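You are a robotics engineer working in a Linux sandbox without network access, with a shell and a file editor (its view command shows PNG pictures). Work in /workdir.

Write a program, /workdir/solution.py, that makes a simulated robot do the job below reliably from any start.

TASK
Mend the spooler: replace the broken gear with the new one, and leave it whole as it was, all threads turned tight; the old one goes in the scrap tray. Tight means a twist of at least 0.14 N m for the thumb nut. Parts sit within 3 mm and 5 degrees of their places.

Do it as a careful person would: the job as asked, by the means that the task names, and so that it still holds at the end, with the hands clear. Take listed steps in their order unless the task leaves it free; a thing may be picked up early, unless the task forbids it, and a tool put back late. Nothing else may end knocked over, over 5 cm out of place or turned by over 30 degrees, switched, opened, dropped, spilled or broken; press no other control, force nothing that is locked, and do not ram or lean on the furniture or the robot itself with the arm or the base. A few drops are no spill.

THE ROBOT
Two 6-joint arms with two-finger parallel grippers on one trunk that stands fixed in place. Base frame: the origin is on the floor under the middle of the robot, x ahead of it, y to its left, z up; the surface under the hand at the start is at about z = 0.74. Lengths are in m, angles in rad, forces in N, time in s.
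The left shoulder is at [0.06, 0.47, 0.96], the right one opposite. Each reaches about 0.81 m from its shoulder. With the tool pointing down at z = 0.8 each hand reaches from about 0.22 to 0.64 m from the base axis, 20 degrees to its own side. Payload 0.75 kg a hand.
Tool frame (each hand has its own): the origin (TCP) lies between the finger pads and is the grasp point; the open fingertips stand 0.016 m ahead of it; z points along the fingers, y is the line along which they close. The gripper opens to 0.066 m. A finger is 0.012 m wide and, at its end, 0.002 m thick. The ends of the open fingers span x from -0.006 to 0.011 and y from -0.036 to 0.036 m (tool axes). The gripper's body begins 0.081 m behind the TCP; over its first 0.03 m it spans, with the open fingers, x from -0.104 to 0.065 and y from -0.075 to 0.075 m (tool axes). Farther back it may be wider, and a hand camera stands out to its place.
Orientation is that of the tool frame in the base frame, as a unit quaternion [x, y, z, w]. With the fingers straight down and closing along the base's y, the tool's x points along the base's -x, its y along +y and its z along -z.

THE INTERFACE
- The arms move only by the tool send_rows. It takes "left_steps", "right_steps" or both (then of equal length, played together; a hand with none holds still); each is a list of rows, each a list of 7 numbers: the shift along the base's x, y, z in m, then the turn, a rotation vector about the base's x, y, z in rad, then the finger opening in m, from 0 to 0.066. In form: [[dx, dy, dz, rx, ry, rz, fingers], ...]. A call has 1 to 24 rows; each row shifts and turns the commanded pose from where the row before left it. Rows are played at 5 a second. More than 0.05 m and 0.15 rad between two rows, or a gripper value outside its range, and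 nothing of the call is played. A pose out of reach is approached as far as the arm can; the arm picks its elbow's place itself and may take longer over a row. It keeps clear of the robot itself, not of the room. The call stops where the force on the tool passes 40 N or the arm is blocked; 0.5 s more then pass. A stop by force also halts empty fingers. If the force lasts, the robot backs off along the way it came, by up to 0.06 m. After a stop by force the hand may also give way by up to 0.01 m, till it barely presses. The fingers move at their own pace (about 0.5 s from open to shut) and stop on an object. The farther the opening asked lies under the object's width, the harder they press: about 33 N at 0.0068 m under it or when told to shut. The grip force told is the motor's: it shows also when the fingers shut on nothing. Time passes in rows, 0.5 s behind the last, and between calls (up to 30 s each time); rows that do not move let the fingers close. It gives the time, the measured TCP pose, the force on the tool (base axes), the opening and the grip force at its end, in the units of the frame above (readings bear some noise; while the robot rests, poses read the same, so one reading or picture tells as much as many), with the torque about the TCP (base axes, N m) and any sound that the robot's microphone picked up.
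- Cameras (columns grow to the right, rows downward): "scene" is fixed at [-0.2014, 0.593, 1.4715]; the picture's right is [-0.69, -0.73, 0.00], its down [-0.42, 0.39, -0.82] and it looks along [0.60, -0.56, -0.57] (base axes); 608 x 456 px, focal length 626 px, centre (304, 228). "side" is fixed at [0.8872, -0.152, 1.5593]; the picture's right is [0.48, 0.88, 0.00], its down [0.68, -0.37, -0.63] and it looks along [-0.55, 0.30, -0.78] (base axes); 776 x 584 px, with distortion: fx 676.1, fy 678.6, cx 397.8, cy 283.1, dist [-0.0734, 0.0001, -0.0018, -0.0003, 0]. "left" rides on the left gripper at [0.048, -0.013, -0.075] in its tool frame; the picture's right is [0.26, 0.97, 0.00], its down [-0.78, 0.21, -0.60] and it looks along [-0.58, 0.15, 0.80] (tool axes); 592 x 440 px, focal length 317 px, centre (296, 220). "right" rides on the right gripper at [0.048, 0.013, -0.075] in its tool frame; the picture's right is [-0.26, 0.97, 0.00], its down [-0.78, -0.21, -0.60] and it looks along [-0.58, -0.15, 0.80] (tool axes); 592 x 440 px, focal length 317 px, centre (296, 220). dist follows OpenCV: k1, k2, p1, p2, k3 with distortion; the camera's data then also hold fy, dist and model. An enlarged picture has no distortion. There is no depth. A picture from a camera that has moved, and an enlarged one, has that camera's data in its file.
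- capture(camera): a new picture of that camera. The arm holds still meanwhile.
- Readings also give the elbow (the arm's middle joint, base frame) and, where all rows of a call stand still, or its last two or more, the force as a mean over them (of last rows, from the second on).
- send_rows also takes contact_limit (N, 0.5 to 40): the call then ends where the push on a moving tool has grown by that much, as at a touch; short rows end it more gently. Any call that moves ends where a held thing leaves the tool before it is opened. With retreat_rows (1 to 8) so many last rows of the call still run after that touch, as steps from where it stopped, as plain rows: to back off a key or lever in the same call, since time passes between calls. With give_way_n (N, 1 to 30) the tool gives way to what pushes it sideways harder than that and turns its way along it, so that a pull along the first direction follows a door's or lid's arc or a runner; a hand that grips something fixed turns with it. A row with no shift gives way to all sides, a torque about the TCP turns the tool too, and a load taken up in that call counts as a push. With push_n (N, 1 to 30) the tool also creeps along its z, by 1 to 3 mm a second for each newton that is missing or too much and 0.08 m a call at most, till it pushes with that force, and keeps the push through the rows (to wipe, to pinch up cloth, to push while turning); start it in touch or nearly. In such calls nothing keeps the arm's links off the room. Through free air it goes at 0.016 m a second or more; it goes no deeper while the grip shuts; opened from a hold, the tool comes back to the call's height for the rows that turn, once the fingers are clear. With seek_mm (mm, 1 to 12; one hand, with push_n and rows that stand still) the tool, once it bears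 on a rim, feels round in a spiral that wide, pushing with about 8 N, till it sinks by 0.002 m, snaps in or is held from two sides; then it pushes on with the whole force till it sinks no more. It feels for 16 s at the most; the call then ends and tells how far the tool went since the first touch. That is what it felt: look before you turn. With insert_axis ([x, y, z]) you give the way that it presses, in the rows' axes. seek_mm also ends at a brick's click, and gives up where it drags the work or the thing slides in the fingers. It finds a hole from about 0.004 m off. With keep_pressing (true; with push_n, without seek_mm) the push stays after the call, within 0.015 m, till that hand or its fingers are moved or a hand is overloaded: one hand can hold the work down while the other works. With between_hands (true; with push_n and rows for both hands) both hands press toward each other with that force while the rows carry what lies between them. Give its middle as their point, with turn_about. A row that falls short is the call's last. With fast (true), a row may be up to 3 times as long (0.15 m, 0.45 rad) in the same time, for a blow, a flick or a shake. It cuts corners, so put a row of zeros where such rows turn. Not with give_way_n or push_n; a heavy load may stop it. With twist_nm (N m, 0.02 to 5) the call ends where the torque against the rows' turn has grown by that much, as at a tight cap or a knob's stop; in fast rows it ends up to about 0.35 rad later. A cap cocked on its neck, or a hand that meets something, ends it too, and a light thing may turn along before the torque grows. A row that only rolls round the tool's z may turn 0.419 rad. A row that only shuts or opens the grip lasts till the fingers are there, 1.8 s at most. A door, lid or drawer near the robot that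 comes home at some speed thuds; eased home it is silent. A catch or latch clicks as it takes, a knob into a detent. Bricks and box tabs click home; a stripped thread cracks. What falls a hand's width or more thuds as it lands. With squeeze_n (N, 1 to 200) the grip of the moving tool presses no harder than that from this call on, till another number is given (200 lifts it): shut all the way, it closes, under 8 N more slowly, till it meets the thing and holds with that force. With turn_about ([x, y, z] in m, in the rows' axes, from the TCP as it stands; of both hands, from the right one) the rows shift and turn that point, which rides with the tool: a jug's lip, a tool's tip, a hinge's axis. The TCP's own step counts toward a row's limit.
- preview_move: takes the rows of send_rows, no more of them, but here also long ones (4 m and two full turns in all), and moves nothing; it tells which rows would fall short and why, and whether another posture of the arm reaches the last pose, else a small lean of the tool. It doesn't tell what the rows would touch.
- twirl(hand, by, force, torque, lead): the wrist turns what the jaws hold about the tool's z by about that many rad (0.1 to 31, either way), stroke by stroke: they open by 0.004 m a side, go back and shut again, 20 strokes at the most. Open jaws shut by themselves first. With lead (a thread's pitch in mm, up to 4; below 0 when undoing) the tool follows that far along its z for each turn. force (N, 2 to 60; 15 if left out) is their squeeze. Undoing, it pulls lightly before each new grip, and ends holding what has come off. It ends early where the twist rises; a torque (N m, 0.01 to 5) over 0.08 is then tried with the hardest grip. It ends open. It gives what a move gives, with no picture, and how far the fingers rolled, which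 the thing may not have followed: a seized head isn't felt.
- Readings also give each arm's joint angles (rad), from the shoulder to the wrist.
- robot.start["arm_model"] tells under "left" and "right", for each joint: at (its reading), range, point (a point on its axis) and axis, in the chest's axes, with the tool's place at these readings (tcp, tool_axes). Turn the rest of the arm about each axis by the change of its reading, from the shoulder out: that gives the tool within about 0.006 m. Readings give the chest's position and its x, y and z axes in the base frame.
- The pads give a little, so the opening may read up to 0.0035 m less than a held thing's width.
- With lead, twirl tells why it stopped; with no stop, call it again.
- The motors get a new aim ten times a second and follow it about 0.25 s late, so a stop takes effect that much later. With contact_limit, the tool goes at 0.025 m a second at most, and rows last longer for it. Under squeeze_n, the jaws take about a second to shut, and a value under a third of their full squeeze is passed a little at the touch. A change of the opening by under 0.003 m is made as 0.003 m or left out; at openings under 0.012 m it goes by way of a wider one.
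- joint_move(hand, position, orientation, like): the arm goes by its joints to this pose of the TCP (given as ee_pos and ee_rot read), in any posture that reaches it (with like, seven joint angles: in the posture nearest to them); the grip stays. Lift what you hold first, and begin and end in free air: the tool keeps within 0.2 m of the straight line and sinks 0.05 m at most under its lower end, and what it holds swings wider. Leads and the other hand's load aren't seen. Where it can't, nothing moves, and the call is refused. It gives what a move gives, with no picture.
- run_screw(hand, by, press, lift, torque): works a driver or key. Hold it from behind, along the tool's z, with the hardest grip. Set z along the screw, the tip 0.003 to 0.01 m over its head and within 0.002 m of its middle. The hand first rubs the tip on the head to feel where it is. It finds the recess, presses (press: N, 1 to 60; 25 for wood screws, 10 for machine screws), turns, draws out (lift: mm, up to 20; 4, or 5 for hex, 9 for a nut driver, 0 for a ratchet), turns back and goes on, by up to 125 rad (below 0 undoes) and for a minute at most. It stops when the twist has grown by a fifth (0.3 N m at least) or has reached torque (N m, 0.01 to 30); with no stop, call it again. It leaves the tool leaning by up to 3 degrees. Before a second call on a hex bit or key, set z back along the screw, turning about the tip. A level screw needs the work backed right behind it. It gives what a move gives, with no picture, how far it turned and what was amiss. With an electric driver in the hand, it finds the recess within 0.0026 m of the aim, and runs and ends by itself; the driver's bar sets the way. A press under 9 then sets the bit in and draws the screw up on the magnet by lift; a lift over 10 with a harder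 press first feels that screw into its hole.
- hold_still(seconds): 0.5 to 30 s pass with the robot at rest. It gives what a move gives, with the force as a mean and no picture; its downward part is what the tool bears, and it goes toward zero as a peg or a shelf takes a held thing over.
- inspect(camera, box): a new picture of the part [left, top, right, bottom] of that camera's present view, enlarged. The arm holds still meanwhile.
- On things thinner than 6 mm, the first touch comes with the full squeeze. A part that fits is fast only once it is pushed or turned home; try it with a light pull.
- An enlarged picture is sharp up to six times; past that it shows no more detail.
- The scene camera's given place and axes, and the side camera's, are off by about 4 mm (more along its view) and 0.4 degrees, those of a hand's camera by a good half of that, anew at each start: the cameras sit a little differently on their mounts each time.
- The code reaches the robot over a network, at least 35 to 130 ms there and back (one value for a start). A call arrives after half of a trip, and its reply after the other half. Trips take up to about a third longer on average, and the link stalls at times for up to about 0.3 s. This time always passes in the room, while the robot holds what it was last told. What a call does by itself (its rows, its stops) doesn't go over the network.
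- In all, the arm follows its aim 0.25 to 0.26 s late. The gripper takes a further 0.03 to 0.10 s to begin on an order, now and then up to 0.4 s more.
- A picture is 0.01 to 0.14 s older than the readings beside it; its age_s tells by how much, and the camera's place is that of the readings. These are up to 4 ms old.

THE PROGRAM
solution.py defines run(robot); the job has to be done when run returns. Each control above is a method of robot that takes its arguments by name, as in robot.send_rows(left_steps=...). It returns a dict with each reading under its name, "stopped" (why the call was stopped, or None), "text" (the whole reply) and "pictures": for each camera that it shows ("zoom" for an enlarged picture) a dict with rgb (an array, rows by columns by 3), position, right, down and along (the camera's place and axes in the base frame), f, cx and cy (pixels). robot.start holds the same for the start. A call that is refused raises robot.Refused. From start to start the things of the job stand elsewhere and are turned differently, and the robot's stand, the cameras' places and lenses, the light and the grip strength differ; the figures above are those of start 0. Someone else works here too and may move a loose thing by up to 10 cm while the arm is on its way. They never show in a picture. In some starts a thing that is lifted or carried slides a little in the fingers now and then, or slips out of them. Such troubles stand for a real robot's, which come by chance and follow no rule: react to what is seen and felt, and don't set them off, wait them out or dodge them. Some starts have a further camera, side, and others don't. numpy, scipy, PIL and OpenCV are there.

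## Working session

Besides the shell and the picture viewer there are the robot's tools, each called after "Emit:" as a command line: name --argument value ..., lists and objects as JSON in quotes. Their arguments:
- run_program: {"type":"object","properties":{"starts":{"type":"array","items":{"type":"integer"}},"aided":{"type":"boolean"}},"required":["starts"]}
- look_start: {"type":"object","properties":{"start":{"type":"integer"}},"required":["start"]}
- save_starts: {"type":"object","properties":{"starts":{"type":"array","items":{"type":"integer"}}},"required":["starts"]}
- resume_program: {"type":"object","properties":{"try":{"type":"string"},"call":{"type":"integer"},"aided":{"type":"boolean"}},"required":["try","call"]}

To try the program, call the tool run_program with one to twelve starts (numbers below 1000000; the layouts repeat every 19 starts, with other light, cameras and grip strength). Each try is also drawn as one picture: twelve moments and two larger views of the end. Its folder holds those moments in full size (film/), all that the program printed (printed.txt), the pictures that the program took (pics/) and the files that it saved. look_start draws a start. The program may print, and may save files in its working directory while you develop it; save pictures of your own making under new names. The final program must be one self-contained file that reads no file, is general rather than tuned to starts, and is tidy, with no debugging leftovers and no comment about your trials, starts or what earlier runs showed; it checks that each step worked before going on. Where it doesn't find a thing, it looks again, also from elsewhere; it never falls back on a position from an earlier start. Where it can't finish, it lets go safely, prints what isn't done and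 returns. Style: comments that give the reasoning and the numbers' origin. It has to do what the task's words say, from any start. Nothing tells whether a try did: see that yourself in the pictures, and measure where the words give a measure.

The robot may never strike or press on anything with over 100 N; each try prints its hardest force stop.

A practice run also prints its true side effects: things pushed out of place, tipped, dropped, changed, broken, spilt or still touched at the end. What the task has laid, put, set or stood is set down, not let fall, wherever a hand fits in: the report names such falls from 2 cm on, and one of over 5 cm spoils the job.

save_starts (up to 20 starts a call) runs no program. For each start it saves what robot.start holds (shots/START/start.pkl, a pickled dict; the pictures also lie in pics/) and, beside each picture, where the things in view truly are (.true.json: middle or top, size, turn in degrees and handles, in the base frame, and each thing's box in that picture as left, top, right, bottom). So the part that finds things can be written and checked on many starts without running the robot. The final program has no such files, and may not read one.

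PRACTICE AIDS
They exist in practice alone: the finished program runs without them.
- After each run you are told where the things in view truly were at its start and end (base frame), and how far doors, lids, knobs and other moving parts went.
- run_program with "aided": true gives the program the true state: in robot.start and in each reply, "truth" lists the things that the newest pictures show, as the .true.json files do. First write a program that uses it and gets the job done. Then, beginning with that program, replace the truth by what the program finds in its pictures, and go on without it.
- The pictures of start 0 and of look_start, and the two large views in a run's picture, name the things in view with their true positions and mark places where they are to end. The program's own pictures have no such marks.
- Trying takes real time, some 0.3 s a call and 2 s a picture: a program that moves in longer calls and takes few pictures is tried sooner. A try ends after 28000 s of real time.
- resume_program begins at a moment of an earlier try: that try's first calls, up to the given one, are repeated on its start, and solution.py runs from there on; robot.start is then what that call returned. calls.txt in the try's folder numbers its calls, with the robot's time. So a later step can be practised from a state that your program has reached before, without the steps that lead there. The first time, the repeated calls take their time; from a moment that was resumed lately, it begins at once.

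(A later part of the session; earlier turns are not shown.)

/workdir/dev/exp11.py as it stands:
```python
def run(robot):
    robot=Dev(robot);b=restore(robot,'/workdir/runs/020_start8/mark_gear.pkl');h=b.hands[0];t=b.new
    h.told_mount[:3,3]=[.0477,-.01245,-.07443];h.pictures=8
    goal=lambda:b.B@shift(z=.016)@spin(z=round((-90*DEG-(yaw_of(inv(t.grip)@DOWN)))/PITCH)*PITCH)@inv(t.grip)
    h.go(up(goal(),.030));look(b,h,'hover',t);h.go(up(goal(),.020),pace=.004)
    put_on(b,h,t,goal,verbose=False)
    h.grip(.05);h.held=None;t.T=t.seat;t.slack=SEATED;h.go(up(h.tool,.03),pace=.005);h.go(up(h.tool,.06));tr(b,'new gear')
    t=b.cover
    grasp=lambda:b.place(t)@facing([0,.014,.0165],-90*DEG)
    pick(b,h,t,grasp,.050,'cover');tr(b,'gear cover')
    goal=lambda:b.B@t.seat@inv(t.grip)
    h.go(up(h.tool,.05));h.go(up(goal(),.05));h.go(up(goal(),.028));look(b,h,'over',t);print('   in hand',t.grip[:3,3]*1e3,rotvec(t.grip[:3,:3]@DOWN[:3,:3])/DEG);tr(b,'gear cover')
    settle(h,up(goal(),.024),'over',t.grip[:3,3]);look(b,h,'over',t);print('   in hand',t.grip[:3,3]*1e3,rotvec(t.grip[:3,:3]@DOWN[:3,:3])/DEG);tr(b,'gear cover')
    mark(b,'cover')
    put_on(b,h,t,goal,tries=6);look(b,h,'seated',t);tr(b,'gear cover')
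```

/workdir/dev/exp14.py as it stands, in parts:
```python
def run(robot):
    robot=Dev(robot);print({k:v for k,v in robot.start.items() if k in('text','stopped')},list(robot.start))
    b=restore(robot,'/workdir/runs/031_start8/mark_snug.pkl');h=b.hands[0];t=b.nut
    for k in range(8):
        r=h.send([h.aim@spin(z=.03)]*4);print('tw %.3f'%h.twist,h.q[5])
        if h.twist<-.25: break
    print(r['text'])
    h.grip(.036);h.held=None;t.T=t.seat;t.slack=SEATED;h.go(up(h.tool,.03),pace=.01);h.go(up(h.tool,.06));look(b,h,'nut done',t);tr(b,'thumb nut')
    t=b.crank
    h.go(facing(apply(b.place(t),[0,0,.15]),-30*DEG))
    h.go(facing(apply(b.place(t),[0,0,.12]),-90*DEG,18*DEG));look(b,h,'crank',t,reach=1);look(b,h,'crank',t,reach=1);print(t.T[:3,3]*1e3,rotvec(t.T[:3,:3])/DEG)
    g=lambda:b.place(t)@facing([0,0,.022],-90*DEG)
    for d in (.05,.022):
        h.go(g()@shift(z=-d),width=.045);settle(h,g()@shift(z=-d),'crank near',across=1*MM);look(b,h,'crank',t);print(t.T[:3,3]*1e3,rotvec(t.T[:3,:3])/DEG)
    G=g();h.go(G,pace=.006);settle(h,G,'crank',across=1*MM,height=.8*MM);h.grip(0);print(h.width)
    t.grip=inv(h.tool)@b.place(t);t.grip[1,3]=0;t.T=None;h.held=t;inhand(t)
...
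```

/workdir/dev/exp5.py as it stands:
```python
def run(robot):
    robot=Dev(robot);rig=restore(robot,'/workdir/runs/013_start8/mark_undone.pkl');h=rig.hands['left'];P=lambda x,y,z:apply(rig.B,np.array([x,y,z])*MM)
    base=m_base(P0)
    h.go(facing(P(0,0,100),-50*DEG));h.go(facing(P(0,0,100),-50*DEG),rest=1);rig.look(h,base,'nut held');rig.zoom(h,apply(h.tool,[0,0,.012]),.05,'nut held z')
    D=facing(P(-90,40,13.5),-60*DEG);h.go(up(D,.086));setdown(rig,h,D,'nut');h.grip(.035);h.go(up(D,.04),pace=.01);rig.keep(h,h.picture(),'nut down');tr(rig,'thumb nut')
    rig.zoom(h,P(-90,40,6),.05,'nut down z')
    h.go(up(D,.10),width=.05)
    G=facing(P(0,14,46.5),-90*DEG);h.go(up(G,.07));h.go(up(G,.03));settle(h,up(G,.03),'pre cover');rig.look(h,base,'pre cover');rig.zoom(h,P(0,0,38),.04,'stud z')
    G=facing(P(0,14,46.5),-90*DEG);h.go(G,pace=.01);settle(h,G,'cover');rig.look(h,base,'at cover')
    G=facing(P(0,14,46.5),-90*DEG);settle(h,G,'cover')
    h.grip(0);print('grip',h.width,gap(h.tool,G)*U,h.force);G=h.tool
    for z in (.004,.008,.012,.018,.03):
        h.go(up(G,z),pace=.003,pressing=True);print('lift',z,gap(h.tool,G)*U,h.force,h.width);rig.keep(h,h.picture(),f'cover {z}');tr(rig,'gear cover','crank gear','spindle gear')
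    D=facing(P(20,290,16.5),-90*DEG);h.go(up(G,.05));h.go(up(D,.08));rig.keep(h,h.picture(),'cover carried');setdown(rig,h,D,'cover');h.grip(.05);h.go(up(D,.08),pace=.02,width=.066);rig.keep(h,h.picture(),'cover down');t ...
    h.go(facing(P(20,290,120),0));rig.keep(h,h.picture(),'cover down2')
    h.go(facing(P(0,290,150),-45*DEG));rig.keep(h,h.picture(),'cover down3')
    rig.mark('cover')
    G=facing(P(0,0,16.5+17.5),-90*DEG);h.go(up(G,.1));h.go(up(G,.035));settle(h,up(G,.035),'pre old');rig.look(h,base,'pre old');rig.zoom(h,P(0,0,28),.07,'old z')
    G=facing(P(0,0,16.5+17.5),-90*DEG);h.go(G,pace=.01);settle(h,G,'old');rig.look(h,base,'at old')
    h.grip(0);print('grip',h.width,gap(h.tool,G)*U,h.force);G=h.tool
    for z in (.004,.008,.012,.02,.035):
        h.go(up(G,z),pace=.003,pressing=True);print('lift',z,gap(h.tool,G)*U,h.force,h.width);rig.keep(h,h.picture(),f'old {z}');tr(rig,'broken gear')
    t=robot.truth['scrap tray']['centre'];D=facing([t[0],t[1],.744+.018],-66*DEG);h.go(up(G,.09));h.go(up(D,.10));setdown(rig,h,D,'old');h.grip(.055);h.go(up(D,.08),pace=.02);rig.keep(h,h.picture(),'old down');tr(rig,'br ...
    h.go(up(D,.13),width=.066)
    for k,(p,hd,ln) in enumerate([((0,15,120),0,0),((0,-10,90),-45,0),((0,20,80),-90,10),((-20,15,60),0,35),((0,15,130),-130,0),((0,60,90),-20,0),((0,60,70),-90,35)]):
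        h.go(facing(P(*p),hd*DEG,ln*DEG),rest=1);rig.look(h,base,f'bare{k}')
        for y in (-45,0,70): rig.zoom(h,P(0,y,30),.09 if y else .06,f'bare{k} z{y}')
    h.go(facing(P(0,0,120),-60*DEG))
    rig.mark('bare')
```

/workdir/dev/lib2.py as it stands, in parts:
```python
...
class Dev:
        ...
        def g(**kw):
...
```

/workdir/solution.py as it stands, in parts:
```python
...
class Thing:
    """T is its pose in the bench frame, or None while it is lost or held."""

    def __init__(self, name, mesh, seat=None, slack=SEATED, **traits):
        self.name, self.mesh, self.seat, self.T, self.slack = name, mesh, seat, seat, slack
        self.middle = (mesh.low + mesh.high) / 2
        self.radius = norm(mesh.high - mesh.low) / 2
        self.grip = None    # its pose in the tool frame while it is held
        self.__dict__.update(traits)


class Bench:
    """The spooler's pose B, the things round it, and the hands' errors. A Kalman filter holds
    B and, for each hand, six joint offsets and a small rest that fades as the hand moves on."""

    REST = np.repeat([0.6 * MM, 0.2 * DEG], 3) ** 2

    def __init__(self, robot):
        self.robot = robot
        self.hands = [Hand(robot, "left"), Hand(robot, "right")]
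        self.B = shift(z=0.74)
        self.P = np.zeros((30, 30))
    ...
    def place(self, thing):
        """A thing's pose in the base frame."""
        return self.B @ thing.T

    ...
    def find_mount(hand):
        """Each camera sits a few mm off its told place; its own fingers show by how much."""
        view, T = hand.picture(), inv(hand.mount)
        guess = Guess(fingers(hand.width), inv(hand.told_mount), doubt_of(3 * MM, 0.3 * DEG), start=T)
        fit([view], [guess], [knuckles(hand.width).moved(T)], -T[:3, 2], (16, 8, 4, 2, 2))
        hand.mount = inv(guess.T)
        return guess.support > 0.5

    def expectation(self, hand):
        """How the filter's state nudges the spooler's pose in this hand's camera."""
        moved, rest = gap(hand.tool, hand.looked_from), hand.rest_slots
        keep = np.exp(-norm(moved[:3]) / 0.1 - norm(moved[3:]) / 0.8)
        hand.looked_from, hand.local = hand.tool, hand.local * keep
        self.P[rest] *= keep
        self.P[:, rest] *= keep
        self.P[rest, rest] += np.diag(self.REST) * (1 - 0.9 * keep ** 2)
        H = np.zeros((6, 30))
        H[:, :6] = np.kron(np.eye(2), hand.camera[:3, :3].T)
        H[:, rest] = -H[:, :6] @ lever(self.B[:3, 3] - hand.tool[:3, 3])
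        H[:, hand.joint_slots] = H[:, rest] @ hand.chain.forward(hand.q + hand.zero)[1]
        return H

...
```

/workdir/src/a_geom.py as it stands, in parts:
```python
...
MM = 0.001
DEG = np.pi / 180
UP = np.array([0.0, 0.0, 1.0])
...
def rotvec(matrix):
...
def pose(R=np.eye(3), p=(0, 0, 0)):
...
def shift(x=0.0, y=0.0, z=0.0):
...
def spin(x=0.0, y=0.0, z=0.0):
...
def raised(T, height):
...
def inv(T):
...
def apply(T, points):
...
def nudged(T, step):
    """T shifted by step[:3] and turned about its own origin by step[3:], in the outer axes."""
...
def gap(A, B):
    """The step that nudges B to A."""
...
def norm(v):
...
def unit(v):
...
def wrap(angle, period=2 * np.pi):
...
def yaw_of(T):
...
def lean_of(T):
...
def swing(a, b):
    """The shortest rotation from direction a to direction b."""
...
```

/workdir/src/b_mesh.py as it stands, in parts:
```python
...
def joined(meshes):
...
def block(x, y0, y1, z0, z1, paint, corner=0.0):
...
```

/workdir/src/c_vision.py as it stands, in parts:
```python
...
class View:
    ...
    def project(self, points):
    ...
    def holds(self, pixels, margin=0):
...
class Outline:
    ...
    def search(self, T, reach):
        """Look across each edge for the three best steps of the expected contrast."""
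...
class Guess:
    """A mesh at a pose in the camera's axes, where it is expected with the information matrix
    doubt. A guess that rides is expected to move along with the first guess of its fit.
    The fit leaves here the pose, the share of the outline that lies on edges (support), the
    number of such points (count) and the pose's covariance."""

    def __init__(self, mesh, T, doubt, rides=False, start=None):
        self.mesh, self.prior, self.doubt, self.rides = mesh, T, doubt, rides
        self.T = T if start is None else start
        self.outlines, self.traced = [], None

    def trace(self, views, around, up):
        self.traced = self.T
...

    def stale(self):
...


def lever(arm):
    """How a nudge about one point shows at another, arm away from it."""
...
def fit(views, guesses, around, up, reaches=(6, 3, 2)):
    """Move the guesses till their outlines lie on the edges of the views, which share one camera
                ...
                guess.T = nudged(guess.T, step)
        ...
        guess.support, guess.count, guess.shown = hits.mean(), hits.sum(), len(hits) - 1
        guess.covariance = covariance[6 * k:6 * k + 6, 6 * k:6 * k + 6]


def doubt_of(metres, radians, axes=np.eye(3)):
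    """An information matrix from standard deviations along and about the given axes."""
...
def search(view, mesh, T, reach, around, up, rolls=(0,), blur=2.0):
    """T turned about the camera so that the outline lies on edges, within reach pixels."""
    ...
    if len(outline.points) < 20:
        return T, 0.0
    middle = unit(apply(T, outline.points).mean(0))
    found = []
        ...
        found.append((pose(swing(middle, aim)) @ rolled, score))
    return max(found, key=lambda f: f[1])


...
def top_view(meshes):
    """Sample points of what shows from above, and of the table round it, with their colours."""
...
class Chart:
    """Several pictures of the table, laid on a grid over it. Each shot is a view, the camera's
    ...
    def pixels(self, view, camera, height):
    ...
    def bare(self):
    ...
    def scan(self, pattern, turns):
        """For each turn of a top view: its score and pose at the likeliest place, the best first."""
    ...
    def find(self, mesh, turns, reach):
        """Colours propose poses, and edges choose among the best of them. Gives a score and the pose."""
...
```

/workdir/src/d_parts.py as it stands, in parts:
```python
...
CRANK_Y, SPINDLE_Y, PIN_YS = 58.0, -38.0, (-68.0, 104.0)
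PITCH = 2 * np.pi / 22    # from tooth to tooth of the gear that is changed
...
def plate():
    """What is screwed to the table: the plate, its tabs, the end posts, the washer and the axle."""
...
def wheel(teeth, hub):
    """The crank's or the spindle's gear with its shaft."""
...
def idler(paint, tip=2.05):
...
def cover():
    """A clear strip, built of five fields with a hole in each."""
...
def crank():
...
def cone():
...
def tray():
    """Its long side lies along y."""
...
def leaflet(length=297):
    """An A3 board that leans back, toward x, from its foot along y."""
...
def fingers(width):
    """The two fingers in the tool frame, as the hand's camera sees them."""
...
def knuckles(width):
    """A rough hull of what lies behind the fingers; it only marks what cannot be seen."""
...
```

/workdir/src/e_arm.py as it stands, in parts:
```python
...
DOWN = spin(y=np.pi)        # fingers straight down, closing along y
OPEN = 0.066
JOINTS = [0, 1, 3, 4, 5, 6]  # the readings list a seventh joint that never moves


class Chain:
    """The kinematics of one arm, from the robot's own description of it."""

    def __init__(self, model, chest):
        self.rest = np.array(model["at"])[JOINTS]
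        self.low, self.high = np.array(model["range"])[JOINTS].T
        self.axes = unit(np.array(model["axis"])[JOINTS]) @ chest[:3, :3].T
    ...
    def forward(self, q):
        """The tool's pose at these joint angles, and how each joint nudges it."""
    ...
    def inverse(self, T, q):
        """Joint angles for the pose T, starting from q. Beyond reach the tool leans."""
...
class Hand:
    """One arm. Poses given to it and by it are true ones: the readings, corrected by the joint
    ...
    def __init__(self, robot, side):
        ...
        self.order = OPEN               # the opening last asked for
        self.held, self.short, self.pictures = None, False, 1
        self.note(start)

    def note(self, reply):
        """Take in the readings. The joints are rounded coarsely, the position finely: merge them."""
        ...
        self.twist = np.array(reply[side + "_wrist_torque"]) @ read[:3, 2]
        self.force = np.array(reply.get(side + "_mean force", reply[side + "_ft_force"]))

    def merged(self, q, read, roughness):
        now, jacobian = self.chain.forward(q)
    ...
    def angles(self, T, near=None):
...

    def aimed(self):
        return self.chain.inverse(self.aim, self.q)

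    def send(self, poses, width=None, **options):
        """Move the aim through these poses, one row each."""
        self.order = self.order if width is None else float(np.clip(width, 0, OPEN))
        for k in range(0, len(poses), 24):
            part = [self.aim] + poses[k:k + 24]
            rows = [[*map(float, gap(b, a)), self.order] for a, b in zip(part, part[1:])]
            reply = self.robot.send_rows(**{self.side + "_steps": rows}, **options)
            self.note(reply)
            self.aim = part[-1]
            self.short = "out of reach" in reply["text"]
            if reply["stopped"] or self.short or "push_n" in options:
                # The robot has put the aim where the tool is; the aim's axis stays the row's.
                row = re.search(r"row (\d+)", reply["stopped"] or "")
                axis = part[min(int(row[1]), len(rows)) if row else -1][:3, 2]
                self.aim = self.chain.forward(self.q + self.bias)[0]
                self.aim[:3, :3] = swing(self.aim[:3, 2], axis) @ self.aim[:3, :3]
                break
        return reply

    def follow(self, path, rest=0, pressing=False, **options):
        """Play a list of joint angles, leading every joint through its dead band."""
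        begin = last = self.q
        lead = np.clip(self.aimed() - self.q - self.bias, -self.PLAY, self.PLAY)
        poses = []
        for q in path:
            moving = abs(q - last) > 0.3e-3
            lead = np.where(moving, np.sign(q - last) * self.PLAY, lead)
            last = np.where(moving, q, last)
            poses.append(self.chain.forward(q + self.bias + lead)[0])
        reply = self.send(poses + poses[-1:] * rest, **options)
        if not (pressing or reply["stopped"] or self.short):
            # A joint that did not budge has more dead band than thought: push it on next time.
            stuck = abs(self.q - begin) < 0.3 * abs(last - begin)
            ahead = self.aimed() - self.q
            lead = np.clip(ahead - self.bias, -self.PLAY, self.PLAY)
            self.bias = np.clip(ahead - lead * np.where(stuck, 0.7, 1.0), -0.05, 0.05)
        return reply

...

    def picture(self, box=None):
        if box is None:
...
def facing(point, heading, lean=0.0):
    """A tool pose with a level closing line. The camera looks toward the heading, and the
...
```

```bash
cd /workdir && cp -r src old/src_ctx5 && python3 - <<'E'
s=open('src/e_arm.py').read()
s=s.replace('''JOINTS = [0, 1, 3, 4, 5, 6]  # the readings list a seventh joint that never moves

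''','''JOINTS = [0, 1, 3, 4, 5, 6]  # the readings list a seventh joint that never moves
WRIST = 0.2                  # from the TCP back to the wrist's centre, by the arm's model
REACH = 0.602                # from shoulder to wrist; at 0.606 the elbow is straight


class Retry(Exception):
    """A step went wrong in a way that another attempt may mend."""

''')
s=s.replace('''        self.held, self.short, self.pictures = None, False, 1
''','''        self.held, self.snapped, self.pictures = None, False, 1
''')
s=s.replace('''        self.force = np.array(reply.get(side + "_mean force", reply[side + "_ft_force"]))
''','''        self.force = np.array(reply.get(side + "_mean force", reply[side + "_ft_force"]))
        self.snapped |= "snap" in str(reply.get("heard"))
''')
a=s.index('    def aimed(self):');b=s.index('    def picture(self')
s=s[:a]+'''    def aimed(self):
        return self.chain.inverse(self.aim, self.q)

    def posture(self, T):
        """Joint angles for a pose far from the present one. The roll joint cannot pass half a turn."""
        q = self.chain.rest.copy()
        now, jacobian = self.chain.forward(q)
        q[5] += rotvec(swing(T[:3, 2], now[:3, 2]) @ T[:3, :3] @ now[:3, :3].T) @ jacobian[3:, 5]
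        q = self.angles(T, q)
        return np.r_[q[:5], wrap(q[5])]

    def winding(self, q):
        """How far the wrist is rolled from its middle, clockwise as seen from above."""
        T, jacobian = self.chain.forward(q)
        return q[5] * (jacobian[3:, 5] @ T[:3, 2])

    def wound(self, T, winding):
        return T @ spin(z=winding - self.winding(self.posture(T)))

    def stretch(self, T):
        return norm(T[..., :3, 3] - WRIST * T[..., :3, 2] - self.shoulder)

    def within_reach(self, T):
        """T, leaned about the TCP as far as the arm's length asks."""
        for _ in range(45):
            if self.stretch(T) > REACH:
                T = nudged(T, np.r_[0, 0, 0, DEG * unit(np.cross(T[:3, 2], T[:3, 3] - self.shoulder))])
        return T

    def send(self, poses, width=None, turn=0.145, **options):
        """Move the aim through these poses, in rows no longer than the robot takes."""
        self.order = self.order if width is None else float(np.clip(width, 0, OPEN))
        aims = [self.aim]
        for T in poses:
            last, step = aims[-1], gap(T, aims[-1])
            count = int(max(norm(step[:3]) / 0.048, norm(step[3:]) / turn)) + 1
            aims += [nudged(last, step * (k + 1) / count) for k in range(count)]
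        for k in range(0, len(aims) - 1, 24):
            part = aims[k:k + 25]
            rows = [[*map(float, gap(b, a)), self.order] for a, b in zip(part, part[1:])]
            reply = self.robot.send_rows(**{self.side + "_steps": rows}, **options)
            self.note(reply)
            self.aim = part[-1]
            if reply["stopped"] or "out of reach" in reply["text"]:
                self.aim = self.chain.forward(self.q)[0]    # the robot puts the aim where the tool is
                self.bias = self.SAG.copy()
                raise Retry(f"the {self.side} arm stopped: {reply['stopped'] or 'out of reach'}")
            if self.lost_hold():
                raise Retry(f"the {self.held.name} slipped out")

    def lost_hold(self):
        return self.held is not None and self.width < self.held.width - 7 * MM

    def follow(self, path, rest=0, pressing=False, **options):
        """Play a list of joint angles, leading every joint through its dead band."""
        begin = last = self.q
        lead = np.clip(self.aimed() - self.q - self.bias, -self.PLAY, self.PLAY)
        poses = []
        for q in path:
            moving = abs(q - last) > 0.3e-3
            lead = np.where(moving, np.sign(q - last) * self.PLAY, lead)
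            last = np.where(moving, q, last)
            poses.append(self.chain.forward(q + self.bias + lead)[0])
        self.send(poses + poses[-1:] * rest, **options)
        if not pressing:
            # A joint that did not budge has more dead band than thought: push it on next time.
            stuck = abs(self.q - begin) < 0.3 * abs(last - begin)
            ahead = self.aimed() - self.q
            lead = np.clip(ahead - self.bias, -self.PLAY, self.PLAY)
            self.bias = np.clip(ahead - lead * np.where(stuck, 0.7, 1.0), -0.05, 0.05)

    def line(self, goal, pace=0.03):
        start, q, path = self.tool, self.q, []
        step = gap(goal, start)
        count = int(np.ceil(max(norm(step[:3]) / pace, norm(step[3:]) / 0.1, 1)))
        for k in range(1, count + 1):
            q = self.angles(nudged(start, step * k / count), q)
            path.append(q)
        return path

    def go(self, goal, pace=0.03, **options):
        self.follow(self.line(goal, pace), **options)

    def relax(self):
        """Put every joint's aim in the middle of its dead band, so that the tool pushes on nothing."""
        self.send([self.chain.forward(self.q + self.bias)[0]])

    def roll(self, angle):
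        """Turn about the fingers' axis; positive is clockwise as seen from above."""
        count = int(abs(angle) / 0.4) + 1
        self.send([self.aim @ spin(z=angle * (k + 1) / count) for k in range(count)], turn=0.41)

    def grip(self, width, **options):
        """Move the fingers alone."""
        self.send([self.aim] * 2, width, **options)

    def miss(self, goal, point):
        """The step from the tool's pose to the goal, at a point that rides with the tool."""
        return gap(goal @ shift(*point), self.tool @ shift(*point))

    def creep(self, step, point):
        """Shift a point that rides with the tool. The wrist joints move in jerks of about half a
        degree, so they rest and the three big joints do the fine work."""
        T, jacobian = self.chain.forward(self.q + self.zero)
        J = (lever(T[:3, :3] @ point) @ jacobian)[:3, :3]
        turn = np.linalg.solve(J.T @ J + 0.03 ** 2 * np.eye(3), J.T @ step)
        self.follow([self.q + np.r_[turn, 0, 0, 0]])

    def settle(self, goal, point=(0, 0, 0), across=0.8 * MM, height=1.5 * MM, tries=6):
        """Correct till the point is where the goal puts it, unless something is in the way."""
        force, bias = self.force, self.bias
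        for _ in range(tries):
            miss = self.miss(goal, point)
            askew = norm(miss[3:]) > 0.8 * DEG
            if norm(miss[:2]) < across and abs(miss[2]) < height and not askew:
                return
            if askew or norm(miss[:3]) > 4 * MM:
                self.go(goal)
            else:
                self.creep(miss[:3], point)
            if norm(self.force - force) > 20:
                self.bias = bias
                return self.relax()

    def advance(self, goal, point=(0, 0, 0), way=-1, step=2 * MM):
        """Step down (way 1: up) to the goal, taking out the miss in the other directions too.
        Gives the height that is left where something is in the way.

        The force reading is blurred by friction, and a joint may stick for a step or two in free
        air. So a block is a stall together with some force, or a long stall, or much force."""
        left, stalls = way * self.miss(goal, point)[2], 0
        forces, biases = [self.force[2]], [self.bias] * 2
        for _ in range(40):
            if left < 0.4 * MM:
                break
            miss = self.miss(goal, point)
            miss[2] = way * min(left + 0.3 * MM, step) if stalls == 0 else way * 1.5 * MM
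            self.follow([self.angles(nudged(self.tool @ shift(*point), miss) @ shift(*-np.array(point)))])
            before, left = left, way * self.miss(goal, point)[2]
            stalls = stalls + 1 if before - left < 0.6 * MM else 0
            push = way * (np.median(forces) - self.force[2])
            if (stalls >= 2 and push > 6) or stalls >= 4 or push > 14:
                self.bias = biases[-2]
                self.relax()
                break
            if stalls == 0:
                forces.append(self.force[2])
                biases.append(self.bias)
        return left

    def press(self, force):
        """Lower the aim till the tool pushes with this force, or something snaps home."""
        easy = self.force[2]
        for _ in range(14):
            if self.force[2] - easy < force and not self.snapped:
                self.send([raised(self.aim, -1.5 * MM)] * 3)

'''+s[b:]
s=s.rstrip('\n')+'\n'
open('src/e_arm.py','w').write(s)
E
cat > src/f_bench.py <<'E'


# ---------------------------------------------------------------- what is known of the bench

# How far a thing may be from its noted pose: along and about x, y, z (mm, degrees).
HINGED = (0.15, 0.15, 0.15, 0.3, 0.3, 2)     # the two gears that stay
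SEATED = (0.3, 0.3, 0.4, 0.6, 0.6, 1.5)      # a bore has about 0.3 mm of play
THREADED = (0.3, 0.3, 2, 0.6, 0.6, 1.5)
LYING = (15, 15, 0.3, 0.7, 0.7, 8)
FREE = (4, 4, 4, 4, 4, 6)
HELD = (2.5, 0.5, 2.5, 1, 5, 3)              # in the tool's axes: the pads fix y, and little else


def doubt_from(slack, axes):
    return doubt_of(np.multiply(slack[:3], MM), np.multiply(slack[3:], DEG), axes)


class Thing:
    """T is its pose in the bench frame, or None while it is lost or held."""

    def __init__(self, name, mesh, T=None, slack=SEATED, spacing=3 * MM):
        self.name, self.mesh, self.T, self.slack = name, mesh, T, slack
        self.dots = mesh.dots(spacing)
        self.middle = (mesh.low + mesh.high) / 2
        self.radius = norm(mesh.high - mesh.low) / 2
        self.last = T             # where it was last known to be
        self.rest = np.eye(4)     # how it lies on the table
        self.period = 2 * np.pi   # the turn after which it looks the same; 0 for a round thing

    def turns(self):
        """Turns to try in a search: a step moves the rim by about 8 mm, or a third of a tooth."""
        count = max(3, int(self.period * self.radius / (8 * MM))) if self.period else 1
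        return np.arange(count) * self.period / count


class Part(Thing):
    """A thing that is taken in hand. All figures in mm:
    hold     the point in it that lies between the pads, and depth how far down the fingers that is;
             the fingertips then stay 1 to 2 mm clear of what the part lies on
    width    what the gripper reads on it; opening is the width for coming and going
    engaged  over what height it sits on its pins or shaft"""

    def __init__(self, name, mesh, seat, hold, depth, width, opening, engaged, period=2 * np.pi,
                 headings=range(0, 360, 15), leans=(0, 6, 12, 18, 24, 30, -6, -12, -18, -24, -30), pad=3):
        super().__init__(name, mesh, seat)
        self.seat, self.period, self.hold = seat, period, np.multiply(hold, MM)
        self.width, self.opening, self.engaged = width * MM, opening * MM, engaged * MM
        self.grip = None    # its pose in the tool frame while it is held
        # Tool poses in the part's frame. A fingertip is 10 mm wide and its middle lies 3 mm off
        # the tool's axis (pad); leaning lowers one of its corners, so the grip rises to match.
        self.grips = [facing(self.hold + 5 * MM * abs(np.sin(lean * DEG)) * UP, heading * DEG, lean * DEG)
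                      @ shift(-pad * MM, 0, -depth * MM) for heading in headings for lean in leans]


class Bench:
    """The spooler's pose B, the things round it, and the hands' errors. A Kalman filter holds
    B and, for each hand, six joint offsets and a small rest that fades as the hand moves on."""

    REST = np.repeat([0.6 * MM, 0.2 * DEG], 3) ** 2

    def __init__(self, robot):
        self.robot = robot
        self.hands = [Hand(robot, "left"), Hand(robot, "right")]
        self.B = shift(z=0.74)
        self.P = np.zeros((30, 30))
        self.P[:6, :6] = np.diag(np.array([0.03, 0.03, 0.004, 0.1 * DEG, 0.1 * DEG, 5 * DEG]) ** 2)
        for hand, slot in zip(self.hands, (6, 18)):
            hand.joint_slots, hand.rest_slots = slice(slot, slot + 6), slice(slot + 6, slot + 12)
            hand.looked_from = hand.tool
            # The task tells of 2 to 6 degrees at the fingertips, but only some millimetres.
            J = hand.chain.forward(hand.q)[1][:3]
            self.P[hand.joint_slots, hand.joint_slots] = np.linalg.inv(
                np.diag((np.array([1, 1, 1.5, 3, 3, 3]) * DEG) ** -2) + J.T @ J / (5 * MM) ** 2)
            self.P[hand.rest_slots, hand.rest_slots] = np.diag(self.REST)

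        stubs = np.where(np.isin(np.arange(22), [20, 21, 0, 1, 9, 10, 11, 12, 13]), -1.3, 2.05)
        axle, as_gear = shift(z=16 * MM), dict(hold=(0, 0, 6), depth=12, width=42, opening=60, engaged=29)
        self.plate = Thing("spooler", plate(), np.eye(4))
        self.wheels = [Thing("crank gear", wheel(36, 10), shift(y=CRANK_Y * MM) @ axle, HINGED),
                       Thing("spindle gear", wheel(16, 8), shift(y=SPINDLE_Y * MM) @ axle, HINGED)]
        self.old = Part("broken gear", idler("grey", stubs), axle, **as_gear)
        self.new = Part("new gear", idler("orange"), axle, period=PITCH, **as_gear)
        self.cover = Part("cover", cover(), shift(z=30 * MM), (0, 14, 3), 14.2, 33, 50, 20, headings=(90, 270))
        # The nut is turned by rolling the tool, so it is held upright and on the tool's axis.
        self.nut = Part("thumb nut", nut(), shift(z=36 * MM), (0, 0, 8.4), 10.6, 20, 36, 9, 0, leans=[0], pad=0)
        self.crank = Part("crank", crank(), shift(0, CRANK_Y * MM, 38 * MM), (0, 0, 12), 10, 21, 44, 12,
                          headings=(80, 90, 100, 260, 270, 280))
        self.cone = Part("cone", cone(), shift(0, SPINDLE_Y * MM, 38 * MM), (0, 0, 80), 8, 28.5, 50, 12, 0)
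        # The crank's arm outweighs its hub: it tips over the hub's edge till the arm's end is down.
        self.crank.rest = shift(y=10.8 * MM) @ spin(x=-18.5 * DEG) @ shift(y=-10.8 * MM)
        self.tray = Thing("scrap tray", tray(), None, LYING, 4 * MM)
        self.leaflet = Thing("leaflet", leaflet(), None, LYING, 10 * MM)
        self.tray.period, self.new.T, self.new.last = np.pi, None, None
        self.things = [self.tray, self.new, self.old, self.cover, self.nut, self.crank, self.cone, *self.wheels]

    def place(self, thing):
        """A thing's pose in the base frame."""
        return self.B @ thing.T

    def placed(self, *without):
        """The things whose poses on the bench are known."""
        return [t for t in (self.plate, self.leaflet, *self.things) if t.T is not None and t not in without]

    def assembly(self):
        """One mesh of the spooler's opaque parts, as far as it is put together."""
        return joined([t.mesh.moved(t.T) for t in self.placed() if t.slack in (SEATED, HINGED) and t.mesh.opaque])

    @staticmethod
    def own_fingers(hand):
        return [(fingers(hand.width) + knuckles(hand.width)).moved(inv(hand.mount))]

    @staticmethod
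    def find_mount(hand):
        """Each camera sits a few mm off its told place; its own fingers show by how much."""
        view, T = hand.picture(), inv(hand.mount)
        guess = Guess(fingers(hand.width), inv(hand.told_mount), doubt_of(3 * MM, 0.3 * DEG), start=T)
        fit([view], [guess], [knuckles(hand.width).moved(T)], -T[:3, 2], (16, 8, 4, 2, 2))
        hand.mount = inv(guess.T)
        return guess.support > 0.5

    def expectation(self, hand):
        """How the filter's state nudges the spooler's pose in this hand's camera."""
        moved, rest = gap(hand.tool, hand.looked_from), hand.rest_slots
        keep = np.exp(-norm(moved[:3]) / 0.1 - norm(moved[3:]) / 0.8)
        hand.looked_from, hand.local = hand.tool, hand.local * keep
        self.P[rest] *= keep
        self.P[:, rest] *= keep
        self.P[rest, rest] += np.diag(self.REST) * (1 - 0.9 * keep ** 2)
        H = np.zeros((6, 30))
        H[:, :6] = np.kron(np.eye(2), hand.camera[:3, :3].T)
        H[:, rest] = -H[:, :6] @ lever(self.B[:3, 3] - hand.tool[:3, 3])
        H[:, hand.joint_slots] = H[:, rest] @ hand.chain.forward(hand.q + hand.zero)[1]
        return H

    def learn(self, H, guess):
        S = H @ self.P @ H.T
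        gain = self.P @ H.T @ np.linalg.inv(S)
        step = gain @ gap(guess.T, guess.prior)
        self.P -= gain @ (S - guess.covariance) @ gain.T
        self.B = nudged(self.B, step[:6])
        for hand in self.hands:
            hand.zero = hand.zero + step[hand.joint_slots]
            hand.local = hand.local + step[hand.rest_slots]

    def expected(self, hand, H):
        """A guess for each thing, in this hand's camera."""
        T0, tool = inv(hand.camera) @ self.B, inv(hand.mount)
        guesses = {self.plate: Guess(self.plate.mesh, T0, np.linalg.inv(H @ self.P @ H.T))}
        for thing in self.placed(self.plate, self.leaflet):
            guesses[thing] = Guess(thing.mesh, T0 @ thing.T, doubt_from(thing.slack, T0[:3, :3]), True)
        if hand.held:    # the pads centre it, and it pivots between them
            part = hand.held
            T = tool @ shift(y=-apply(part.grip, part.hold)[1]) @ part.grip
            to_pads = lever(T[:3, :3] @ part.hold)
            guesses[part] = Guess(part.mesh, T, to_pads.T @ doubt_from(HELD, tool[:3, :3]) @ to_pads)
        return guesses

    def other_starts(self, hand, view, guesses, thing, around, reach):
        """Other poses to start a fit from, where this thing may be too far off for it to catch."""
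        guess, up = guesses[thing], guesses[self.plate].prior[:3, 2]
        now = {t: g.T for t, g in guesses.items()}
        if thing is self.plate:
            T = search(view, self.assembly(), guess.prior, reach, around, up, np.array([-4, 0, 4]) * DEG)
            return [{t: T @ inv(guess.prior) @ g.prior if g.rides or g is guess else g.T for t, g in guesses.items()}]
        if thing is hand.held:
            pivot = shift(*apply(guess.prior, thing.hold)) @ pose(hand.mount[:3, :3].T)
            starts = [pivot @ spin(y=angle * DEG) @ inv(pivot) @ guess.prior for angle in (-14, 0, 14)]
        elif thing.slack in (LYING, FREE):
            starts = [guess.prior @ spin(z=k * PITCH / 3) for k in ((-1, 0, 1) if thing.period else [0])]
        else:
            return []
        around = around + [g.mesh.moved(g.T) for g in guesses.values() if g is not guess]
        return [{**now, thing: search(view, thing.mesh, T, reach, around, up)} for T in starts]

    def look(self, hand, focus=None, reach=0):
        """Take a picture, fit all that should show in it and learn from that. A small thing in
        focus is also taken enlarged; or, with reach, it is sought within that many pixels.
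        Tells whether the thing in focus (else the spooler) was seen."""
        focus = focus or self.plate
        self.views = views = [hand.picture()]
        H = self.expectation(hand)
        expected = self.expected(hand, H)
        T0, around = expected[self.plate].T, self.own_fingers(hand)
        if self.leaflet.T is not None:
            around.append(self.leaflet.mesh.moved(T0 @ self.leaflet.T))
        middle = apply(expected[focus].T, focus.middle)
        if focus.radius < 0.04 and not reach and views[0].holds(views[0].project(middle)):
            half = np.array([1.35, 1]) * min(0.8 * focus.radius / middle[2] * views[0].f + 20, 180)
            centre = np.clip(views[0].project(middle), half, views[0].size - half)
            views.append(hand.picture([int(v) for v in (*(centre - half), *(centre + half))]))

        def fitted(starts):
            trial = {t: Guess(g.mesh, g.prior, g.doubt, g.rides, starts.get(t)) for t, g in expected.items()}
            fit(views, list(trial.values()), around, T0[:3, 2], (10, 6, 4, 2, 2))
            return trial

        guesses = fitted({})
        for thing in dict.fromkeys([self.plate, focus]):
            if (reach and thing is focus) or (guesses[thing].shown > 60 and guesses[thing].support < 0.4):
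                for starts in self.other_starts(hand, views[0], guesses, thing, around, max(reach, 30)):
                    guesses = max(guesses, fitted(starts), key=lambda fits: sum(g.count for g in fits.values()))
        self.guesses = guesses
        standing = [g for t, g in guesses.items() if t is not hand.held]
        if sum(g.count for g in standing) > 0.3 * sum(g.shown for g in standing):
            self.learn(H, guesses[self.plate])
        T0 = inv(hand.camera) @ self.B
        for thing, guess in guesses.items():
            if guess.seen and thing is hand.held:
                thing.grip = hand.mount @ guess.T
            elif guess.seen and thing is not self.plate:    # take over what its place leaves loose
                loose = np.array(thing.slack) * [1, 1, 1, 1, 1, thing.period > 0] >= 2
                thing.T = thing.last = nudged(thing.T, gap(inv(T0) @ guess.T, thing.T) * loose)
            elif thing.slack == LYING and thing is not hand.held and guess.shown > 100 and guess.support < 0.15:
                thing.T = None    # it should have shown well: someone has moved it
        return guesses[focus].seen
E
python3 - <<'E'
s=open('/workdir/src/c_vision.py').read()
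s=s.replace('''        guess.covariance = covariance''','''        guess.seen = guess.support > 0.3 and guess.count > 25
        guess.covariance = covariance''')
s=s.replace('''    The fit leaves here the pose, the share of the outline that lies on edges (support), the
    number of such points (count) and the pose's covariance."""''','''    The fit leaves here the pose and its covariance, the number of outline points that should show
    (shown), that of those on edges (count), their share (support) and the verdict (seen)."""''')
s=s.replace("        return T, 0.0\n    middle","        return T\n    middle")
s=s.replace("    return max(found, key=lambda f: f[1])\n","    return max(found, key=lambda f: f[1])[0]\n")
open('/workdir/src/c_vision.py','w').write(s)
E
cat > src/g_plan.py <<'E'


# ---------------------------------------------------------------- choosing grips, places and ways

def bulk(width):
    """Boxes (low and high corners) that hold the +y half of the gripper, in the tool frame:
    four lengths of a finger, then the rail, the camera, the housing opposite it and the wrist."""
    finger = np.array([[(-4, 0, 10), (10, 4, 16.5)], [(-8, 0, 0), (12, 8, 10)],
                       [(-14, 0, -20), (16, 18, 0)], [(-22, 0, -70), (28, 32, -20)]]) * MM + (0, width / 2, 0)
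    body = np.array([[(-35, 0, -100), (35, 77, -62)], [(30, 0, -100), (66, 25, -65)],
                     [(-106, 0, -150), (-30, 28, -85)], [(-45, 0, -230), (45, 45, -100)]]) * MM
    return np.r_[finger, body]


def distance_to(boxes, points):
    points, boxes = np.float32(points), np.float32(boxes)
    outside = (np.maximum(np.maximum(low - points, points - high), 0) for low, high in boxes)
    return np.sqrt(min(np.einsum("ij,ij->i", d, d).min(initial=1) for d in outside))


def clearance(T, width, dots, part=None):
    """The least distance from these dots to the gripper at the pose T, and to the part it holds."""
    dots = apply(inv(T), dots)
    dots = dots[(abs(dots[:, :2]) < 0.14).all(1) & (dots[:, 2] < 0.13)]
    least = distance_to(bulk(width), np.c_[dots[:, 0], abs(dots[:, 1]), dots[:, 2]])
    if part:
        least = min(least, distance_to([(part.mesh.low, part.mesh.high)], apply(inv(part.grip), dots)))
    return least


def strain(hand, T):
    """A cost for tool poses: 1 for a lean of 15 degrees, and 1 for an arm that is 5 cm beyond its
    easy range. Near a straight elbow the arm is hard to steer."""
    stretch = hand.stretch(T)
    cost = (np.maximum(abs(stretch - 0.41) - 0.11, 0) / 0.05) ** 2 + (1 + T[..., 2, 2]) / (1 - np.cos(15 * DEG))
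    return np.where(stretch < 0.607, cost, np.inf)


class Planner(Bench):
    # The robot keeps its hands out of this space over its own stand, as preview_move shows.
    STAND = block(60, -600, 600, 740, 826, "black").dots(10 * MM) + (0.113, 0, 0)

    def __init__(self, robot):
        super().__init__(robot)
        self.bare = None    # which cells of the chart are bare table
        self.active = None  # the hand that is out of its waiting place

    def obstacles(self, *without):
        return np.concatenate([self.STAND] + [apply(self.place(t), t.dots) for t in self.placed(*without)])

    @staticmethod
    def crowding(hand, T, width, dots):
        """A cost for coming closer than 12 mm to something, and for a wrist at its limits."""
        least = clearance(T, width, dots)
        if least < 1.5 * MM:
            return np.inf
        q = hand.posture(T)
        if abs(q[5]) > 2.85 or abs(q[3]) > 1.1 or not 0.25 < q[4] < 2.1:
            return np.inf
        return (max(12 * MM - least, 0) / (5 * MM)) ** 2

    def plan(self, part, targets, costs):
        """The easiest hand, grip and target (bench frame) for taking the part there, or None.
        Options are tried in the order of their cheap costs, till none can beat the best."""
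        dots, holder = self.obstacles(part), [hand for hand in self.hands if hand.held is part]
        grips = [inv(part.grip)] if holder else part.grips
        options, taking = [], {}
        for hand in holder or self.hands:
            for k, grip in enumerate(grips):
                rough = costs + strain(hand, self.B @ targets @ grip)
                if not holder:
                    rough += strain(hand, self.place(part) @ grip) + 0.3 * (hand is not self.active)
                options += [(rough[j], hand, k, j) for j in np.argsort(rough)[:300 if holder else 24]]
        best, choice = np.inf, None
        for rough, hand, k, j in sorted(options, key=lambda option: option[0]):
            if rough > best - 0.2 or rough == np.inf:
                break
            if (hand, k) not in taking:
                taking[hand, k] = 0 if holder else self.crowding(hand, self.place(part) @ grips[k], part.opening, dots)
            cost = rough + taking[hand, k]
            if cost < best:
                cost += self.crowding(hand, self.B @ targets[j] @ grips[k], part.opening, dots)
            if cost < best:
                best, choice = cost, (hand, grips[k], targets[j])
        return choice

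    def parking(self, part, onward):
        """Poses on bare table for a part, and their costs. It is bound for the point onward."""
        def room(free):
            return cv2.distanceTransform(np.uint8(free), cv2.DIST_L2, 5) * Chart.CELL

        def cells(points):
            return np.rint(points[:, :2] / Chart.CELL).astype(int)

        untaken = np.ones_like(self.bare)
        for thing in self.placed(part, self.leaflet):
            taken = cells(apply(self.place(thing), thing.dots) - (*Chart.GRID[0, 0], 0))
            untaken[tuple(np.clip(taken, 0, np.subtract(untaken.shape, 1)).T)] = False
        spots = np.dstack([Chart.GRID, np.full(untaken.shape, self.B[2, 3])])[::4, ::4]
        # One and the same hand has to reach the spot and, later, the point onward.
        reach = np.min([sum((np.maximum(norm(p - hand.shoulder + 0.22 * UP) - 0.5, 0) / 0.05) ** 2
                            for p in (spots, onward)) for hand in self.hands], 0)
        base = reach + 2 * norm(spots - onward) + np.maximum(0.28 - spots[..., 0], 0) / 0.02
        berth = 30 * MM + 0.9 * part.mesh.high[2]    # the gripper widens upward at about 45 degrees
        targets, costs = [], []
        for turn in np.array([0, 45, -45, 90, -90]) * DEG:
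            lying, kernel = spin(z=turn) @ part.rest, np.zeros((61, 61), np.uint8)
            kernel[tuple(cells(apply(pose(self.B[:3, :3]) @ lying, part.dots)).T + 30)] = 1
            edge, near = (cv2.erode(room(free), kernel)[::4, ::4] for free in (self.bare, untaken))
            good = (edge > 15 * MM) & (near > 20 * MM)
            crowded = 6 * np.maximum(1 - near / berth, 0) ** 2 + 3 * np.maximum(1 - edge / 0.06, 0) ** 2
            targets += [shift(x, y) @ lying for x, y, _ in apply(inv(self.B), spots[good])]
            costs += list((base + crowded)[good] + 0.3 * abs(turn))
        return np.reshape(targets, (-1, 4, 4)), np.array(costs)

    def travel(self, hand, goal, width=None):
        """Up, across and down to the goal, no higher than needed to keep 15 mm clear."""
        if self.active not in (hand, None):
            self.withdraw(self.active)
        self.active = hand
        start, goal, dots = hand.tool, hand.within_reach(goal), self.obstacles()
        wide = max(hand.width, width or 0)
        lowest = max(start[2, 3], goal[2, 3])
        for height in np.arange(lowest, max(lowest + 0.01, self.B[2, 3] + 0.34), 0.015):
            rise, over = (hand.within_reach(raised(T, height - T[2, 3])) for T in (start, goal))
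            first, last = hand.angles(rise), hand.posture(over)
            count = int(max(abs(last - first).max() / 0.12, norm(gap(over, rise)[:3]) / 0.03)) + 1
            path = np.linspace(first, last, count + 1)
            poses = [hand.chain.forward(q + hand.zero)[0] for q in path]
            if all(T[2, 3] > height - 0.03 and clearance(T, wide, dots, hand.held) > 15 * MM for T in poses):
                break
        if height > start[2, 3] + 2 * MM:
            hand.go(rise, pace=0.02)
        hand.follow(path[1:], rest=1, width=width)
        if height > goal[2, 3] + 2 * MM:
            hand.go(goal, pace=0.015, rest=1)

    def withdraw(self, hand):
        """To the waiting place: before its own shoulder, where the other arm never comes."""
        self.active = hand
        self.travel(hand, facing(hand.shoulder * (1, 1, 0) + (0.2, 0, self.B[2, 3] + 0.28), 0))
        self.active = None

    def viewpoint(self, hand, point, distance, turn=0.0):
        """A tool pose from which the point shows just above the fingertips in the picture."""
        heading = np.arctan2(*(point - hand.shoulder)[1::-1]) + turn
        for lean in np.arange(10, 61, 5) * DEG:
            T = facing(point, heading, lean) @ shift(x=0.15 * distance, z=-distance)
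            if hand.stretch(T) < 0.58:
                break
        dots = self.obstacles()
        while clearance(T, OPEN, dots, hand.held) < 20 * MM:
            T = raised(T, 10 * MM)
        return T
E
cat > src/h_job.py <<'E'


# ---------------------------------------------------------------- finding things

class Unfinished(Exception):
    """The job cannot be carried on."""


class Scout(Planner):
    # Places for looking over the table with the left hand, mirrored for the right: x, y, lean.
    # The fingers hide half of a picture, so it takes several to cover all that a hand can reach.
    STATIONS = ((0.30, 0.12, 10), (0.30, 0.10, -15), (0.32, 0.32, -15), (0.34, 0.30, 10))

    def station(self, hand, number, turn):
        x, y, lean = self.STATIONS[number]
        side = np.sign(hand.shoulder[1])
        return facing((x, side * y, self.B[2, 3] + 0.33), side * turn, lean * DEG)

    def begin(self):
        """Find the spooler, and by it the errors of both hands."""
        for hand in self.hands:
            hand.go(raised(hand.tool, max(1.04 - hand.tool[2, 3], 0)))
        self.plate.T, parts = None, {thing: thing.T for thing in self.things}
        for hand in self.hands:
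            self.withdraw(hand)
        self.plate.T = np.eye(4)
        for hand in self.hands:
            for number in range(len(self.STATIONS)):
                self.travel(hand, self.station(hand, number, 0))
                if self.find_mount(hand):
                    break
            else:
                raise Unfinished(f"the {hand.side} camera does not show its fingers")
        self.find_spooler()
        for hand in self.hands:
            seen = 0
            for turn in np.array([0, 45, -45, 20, -20]) * DEG:
                if seen < 3:
                    self.travel(hand, self.viewpoint(hand, self.B[:3, 3] + 0.02 * UP, 0.19, turn))
                    seen += self.look(hand, reach=30 if seen else 70)
            if not seen:
                raise Unfinished(f"the {hand.side} camera does not show the spooler")

    def find_spooler(self):
        for turn in np.array([0, -30, 30]) * DEG:
            for hand in self.hands[::-1]:    # each by itself: their errors differ and are not known yet
                shots = []
                for number in range(len(self.STATIONS)):
                    self.travel(hand, self.station(hand, number, turn))
                    shots.append((hand.picture(), hand.camera, self.own_fingers(hand)))
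                    score, B = Chart(shots, self.B[2, 3]).find(self.assembly(), np.arange(0, 360, 6) * DEG, 20)
                    if score > 0.28:
                        self.B = B
                        return
        raise Unfinished("the spooler was not found")

    def shot(self, hand, T):
        self.travel(hand, T, None if hand.held else OPEN)
        self.look(hand)
        held = [hand.held.mesh.moved(inv(hand.mount) @ hand.held.grip)] if hand.held else []
        return self.views[0], hand.camera, self.own_fingers(hand) + held

    def chart(self, shots):
        """The table in these shots, with all that is known on it blanked out."""
        return Chart([(view, camera, hiding + [t.mesh.moved(inv(camera) @ self.place(t)) for t in self.placed()])
                      for view, camera, hiding in shots], self.B[2, 3])

    def lost(self):
        return [t for t in self.things if t.T is None and all(t is not hand.held for hand in self.hands)]

    def nearest_hand(self, point):
        return min(self.hands, key=lambda hand: norm(point - hand.shoulder) - 0.1 * (hand is self.active))

    def inspect(self, thing, hand=None):
        """Go and look at a thing, from a second side if need be. Tells whether it is there."""
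        T, point = thing.T, apply(self.place(thing), thing.middle)
        hand = hand or self.nearest_hand(point)
        for turn in (0, 50 * DEG):
            self.travel(hand, self.viewpoint(hand, point, 0.08 + thing.radius, turn), None if hand.held else OPEN)
            if self.look(hand, thing, 40):
                return True
            thing.T = T
        thing.T = None
        return False

    def pick_out(self, thing, shots):
        """Seek a lost thing in these shots, and make sure of it from nearby."""
        score, T = self.chart(shots).find(thing.mesh.moved(thing.rest), thing.turns(), 6)
        if score > 0.3:
            T = inv(self.B) @ T
            thing.T, thing.slack = shift(*T[:2, 3]) @ spin(z=yaw_of(T)) @ thing.rest, LYING
        return score > 0.3 and self.inspect(thing)

    def find_leaflet(self, shots):
        """It is only in the way, so its colour is enough: paper, with table before and beside it."""
        points, colours, _ = top_view([leaflet(60)])
        beside = [(20 * MM, y * MM, 0) for y in (-250, -230, 230, 250)] * 4
        before = [(-12 * MM, y * MM, 0) for y in range(-200, 201, 12)]
        score, T = self.chart(shots).scan((points, colours, np.array(beside + before)),
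                                          yaw_of(self.B) + np.arange(-40, 41, 2) * DEG)[0]
        if score > 0.3:
            self.leaflet.T = inv(self.B) @ T

    def find_lost(self):
        """Find all that is lost: first near where it was, then all over the table."""
        for thing in self.lost():
            if thing.last is not None:
                point = apply(self.B @ thing.last, thing.middle) * (1, 1, 0) + self.B[2, 3] * UP
                hand = self.nearest_hand(point)
                self.pick_out(thing, [self.shot(hand, self.viewpoint(hand, point, 0.25, turn * DEG))
                                      for turn in (0, 60, -60)])
        for turn in np.array([0, -35, 35]) * DEG:
            if self.lost():
                hands = sorted(self.hands, key=lambda hand: hand is not self.active)
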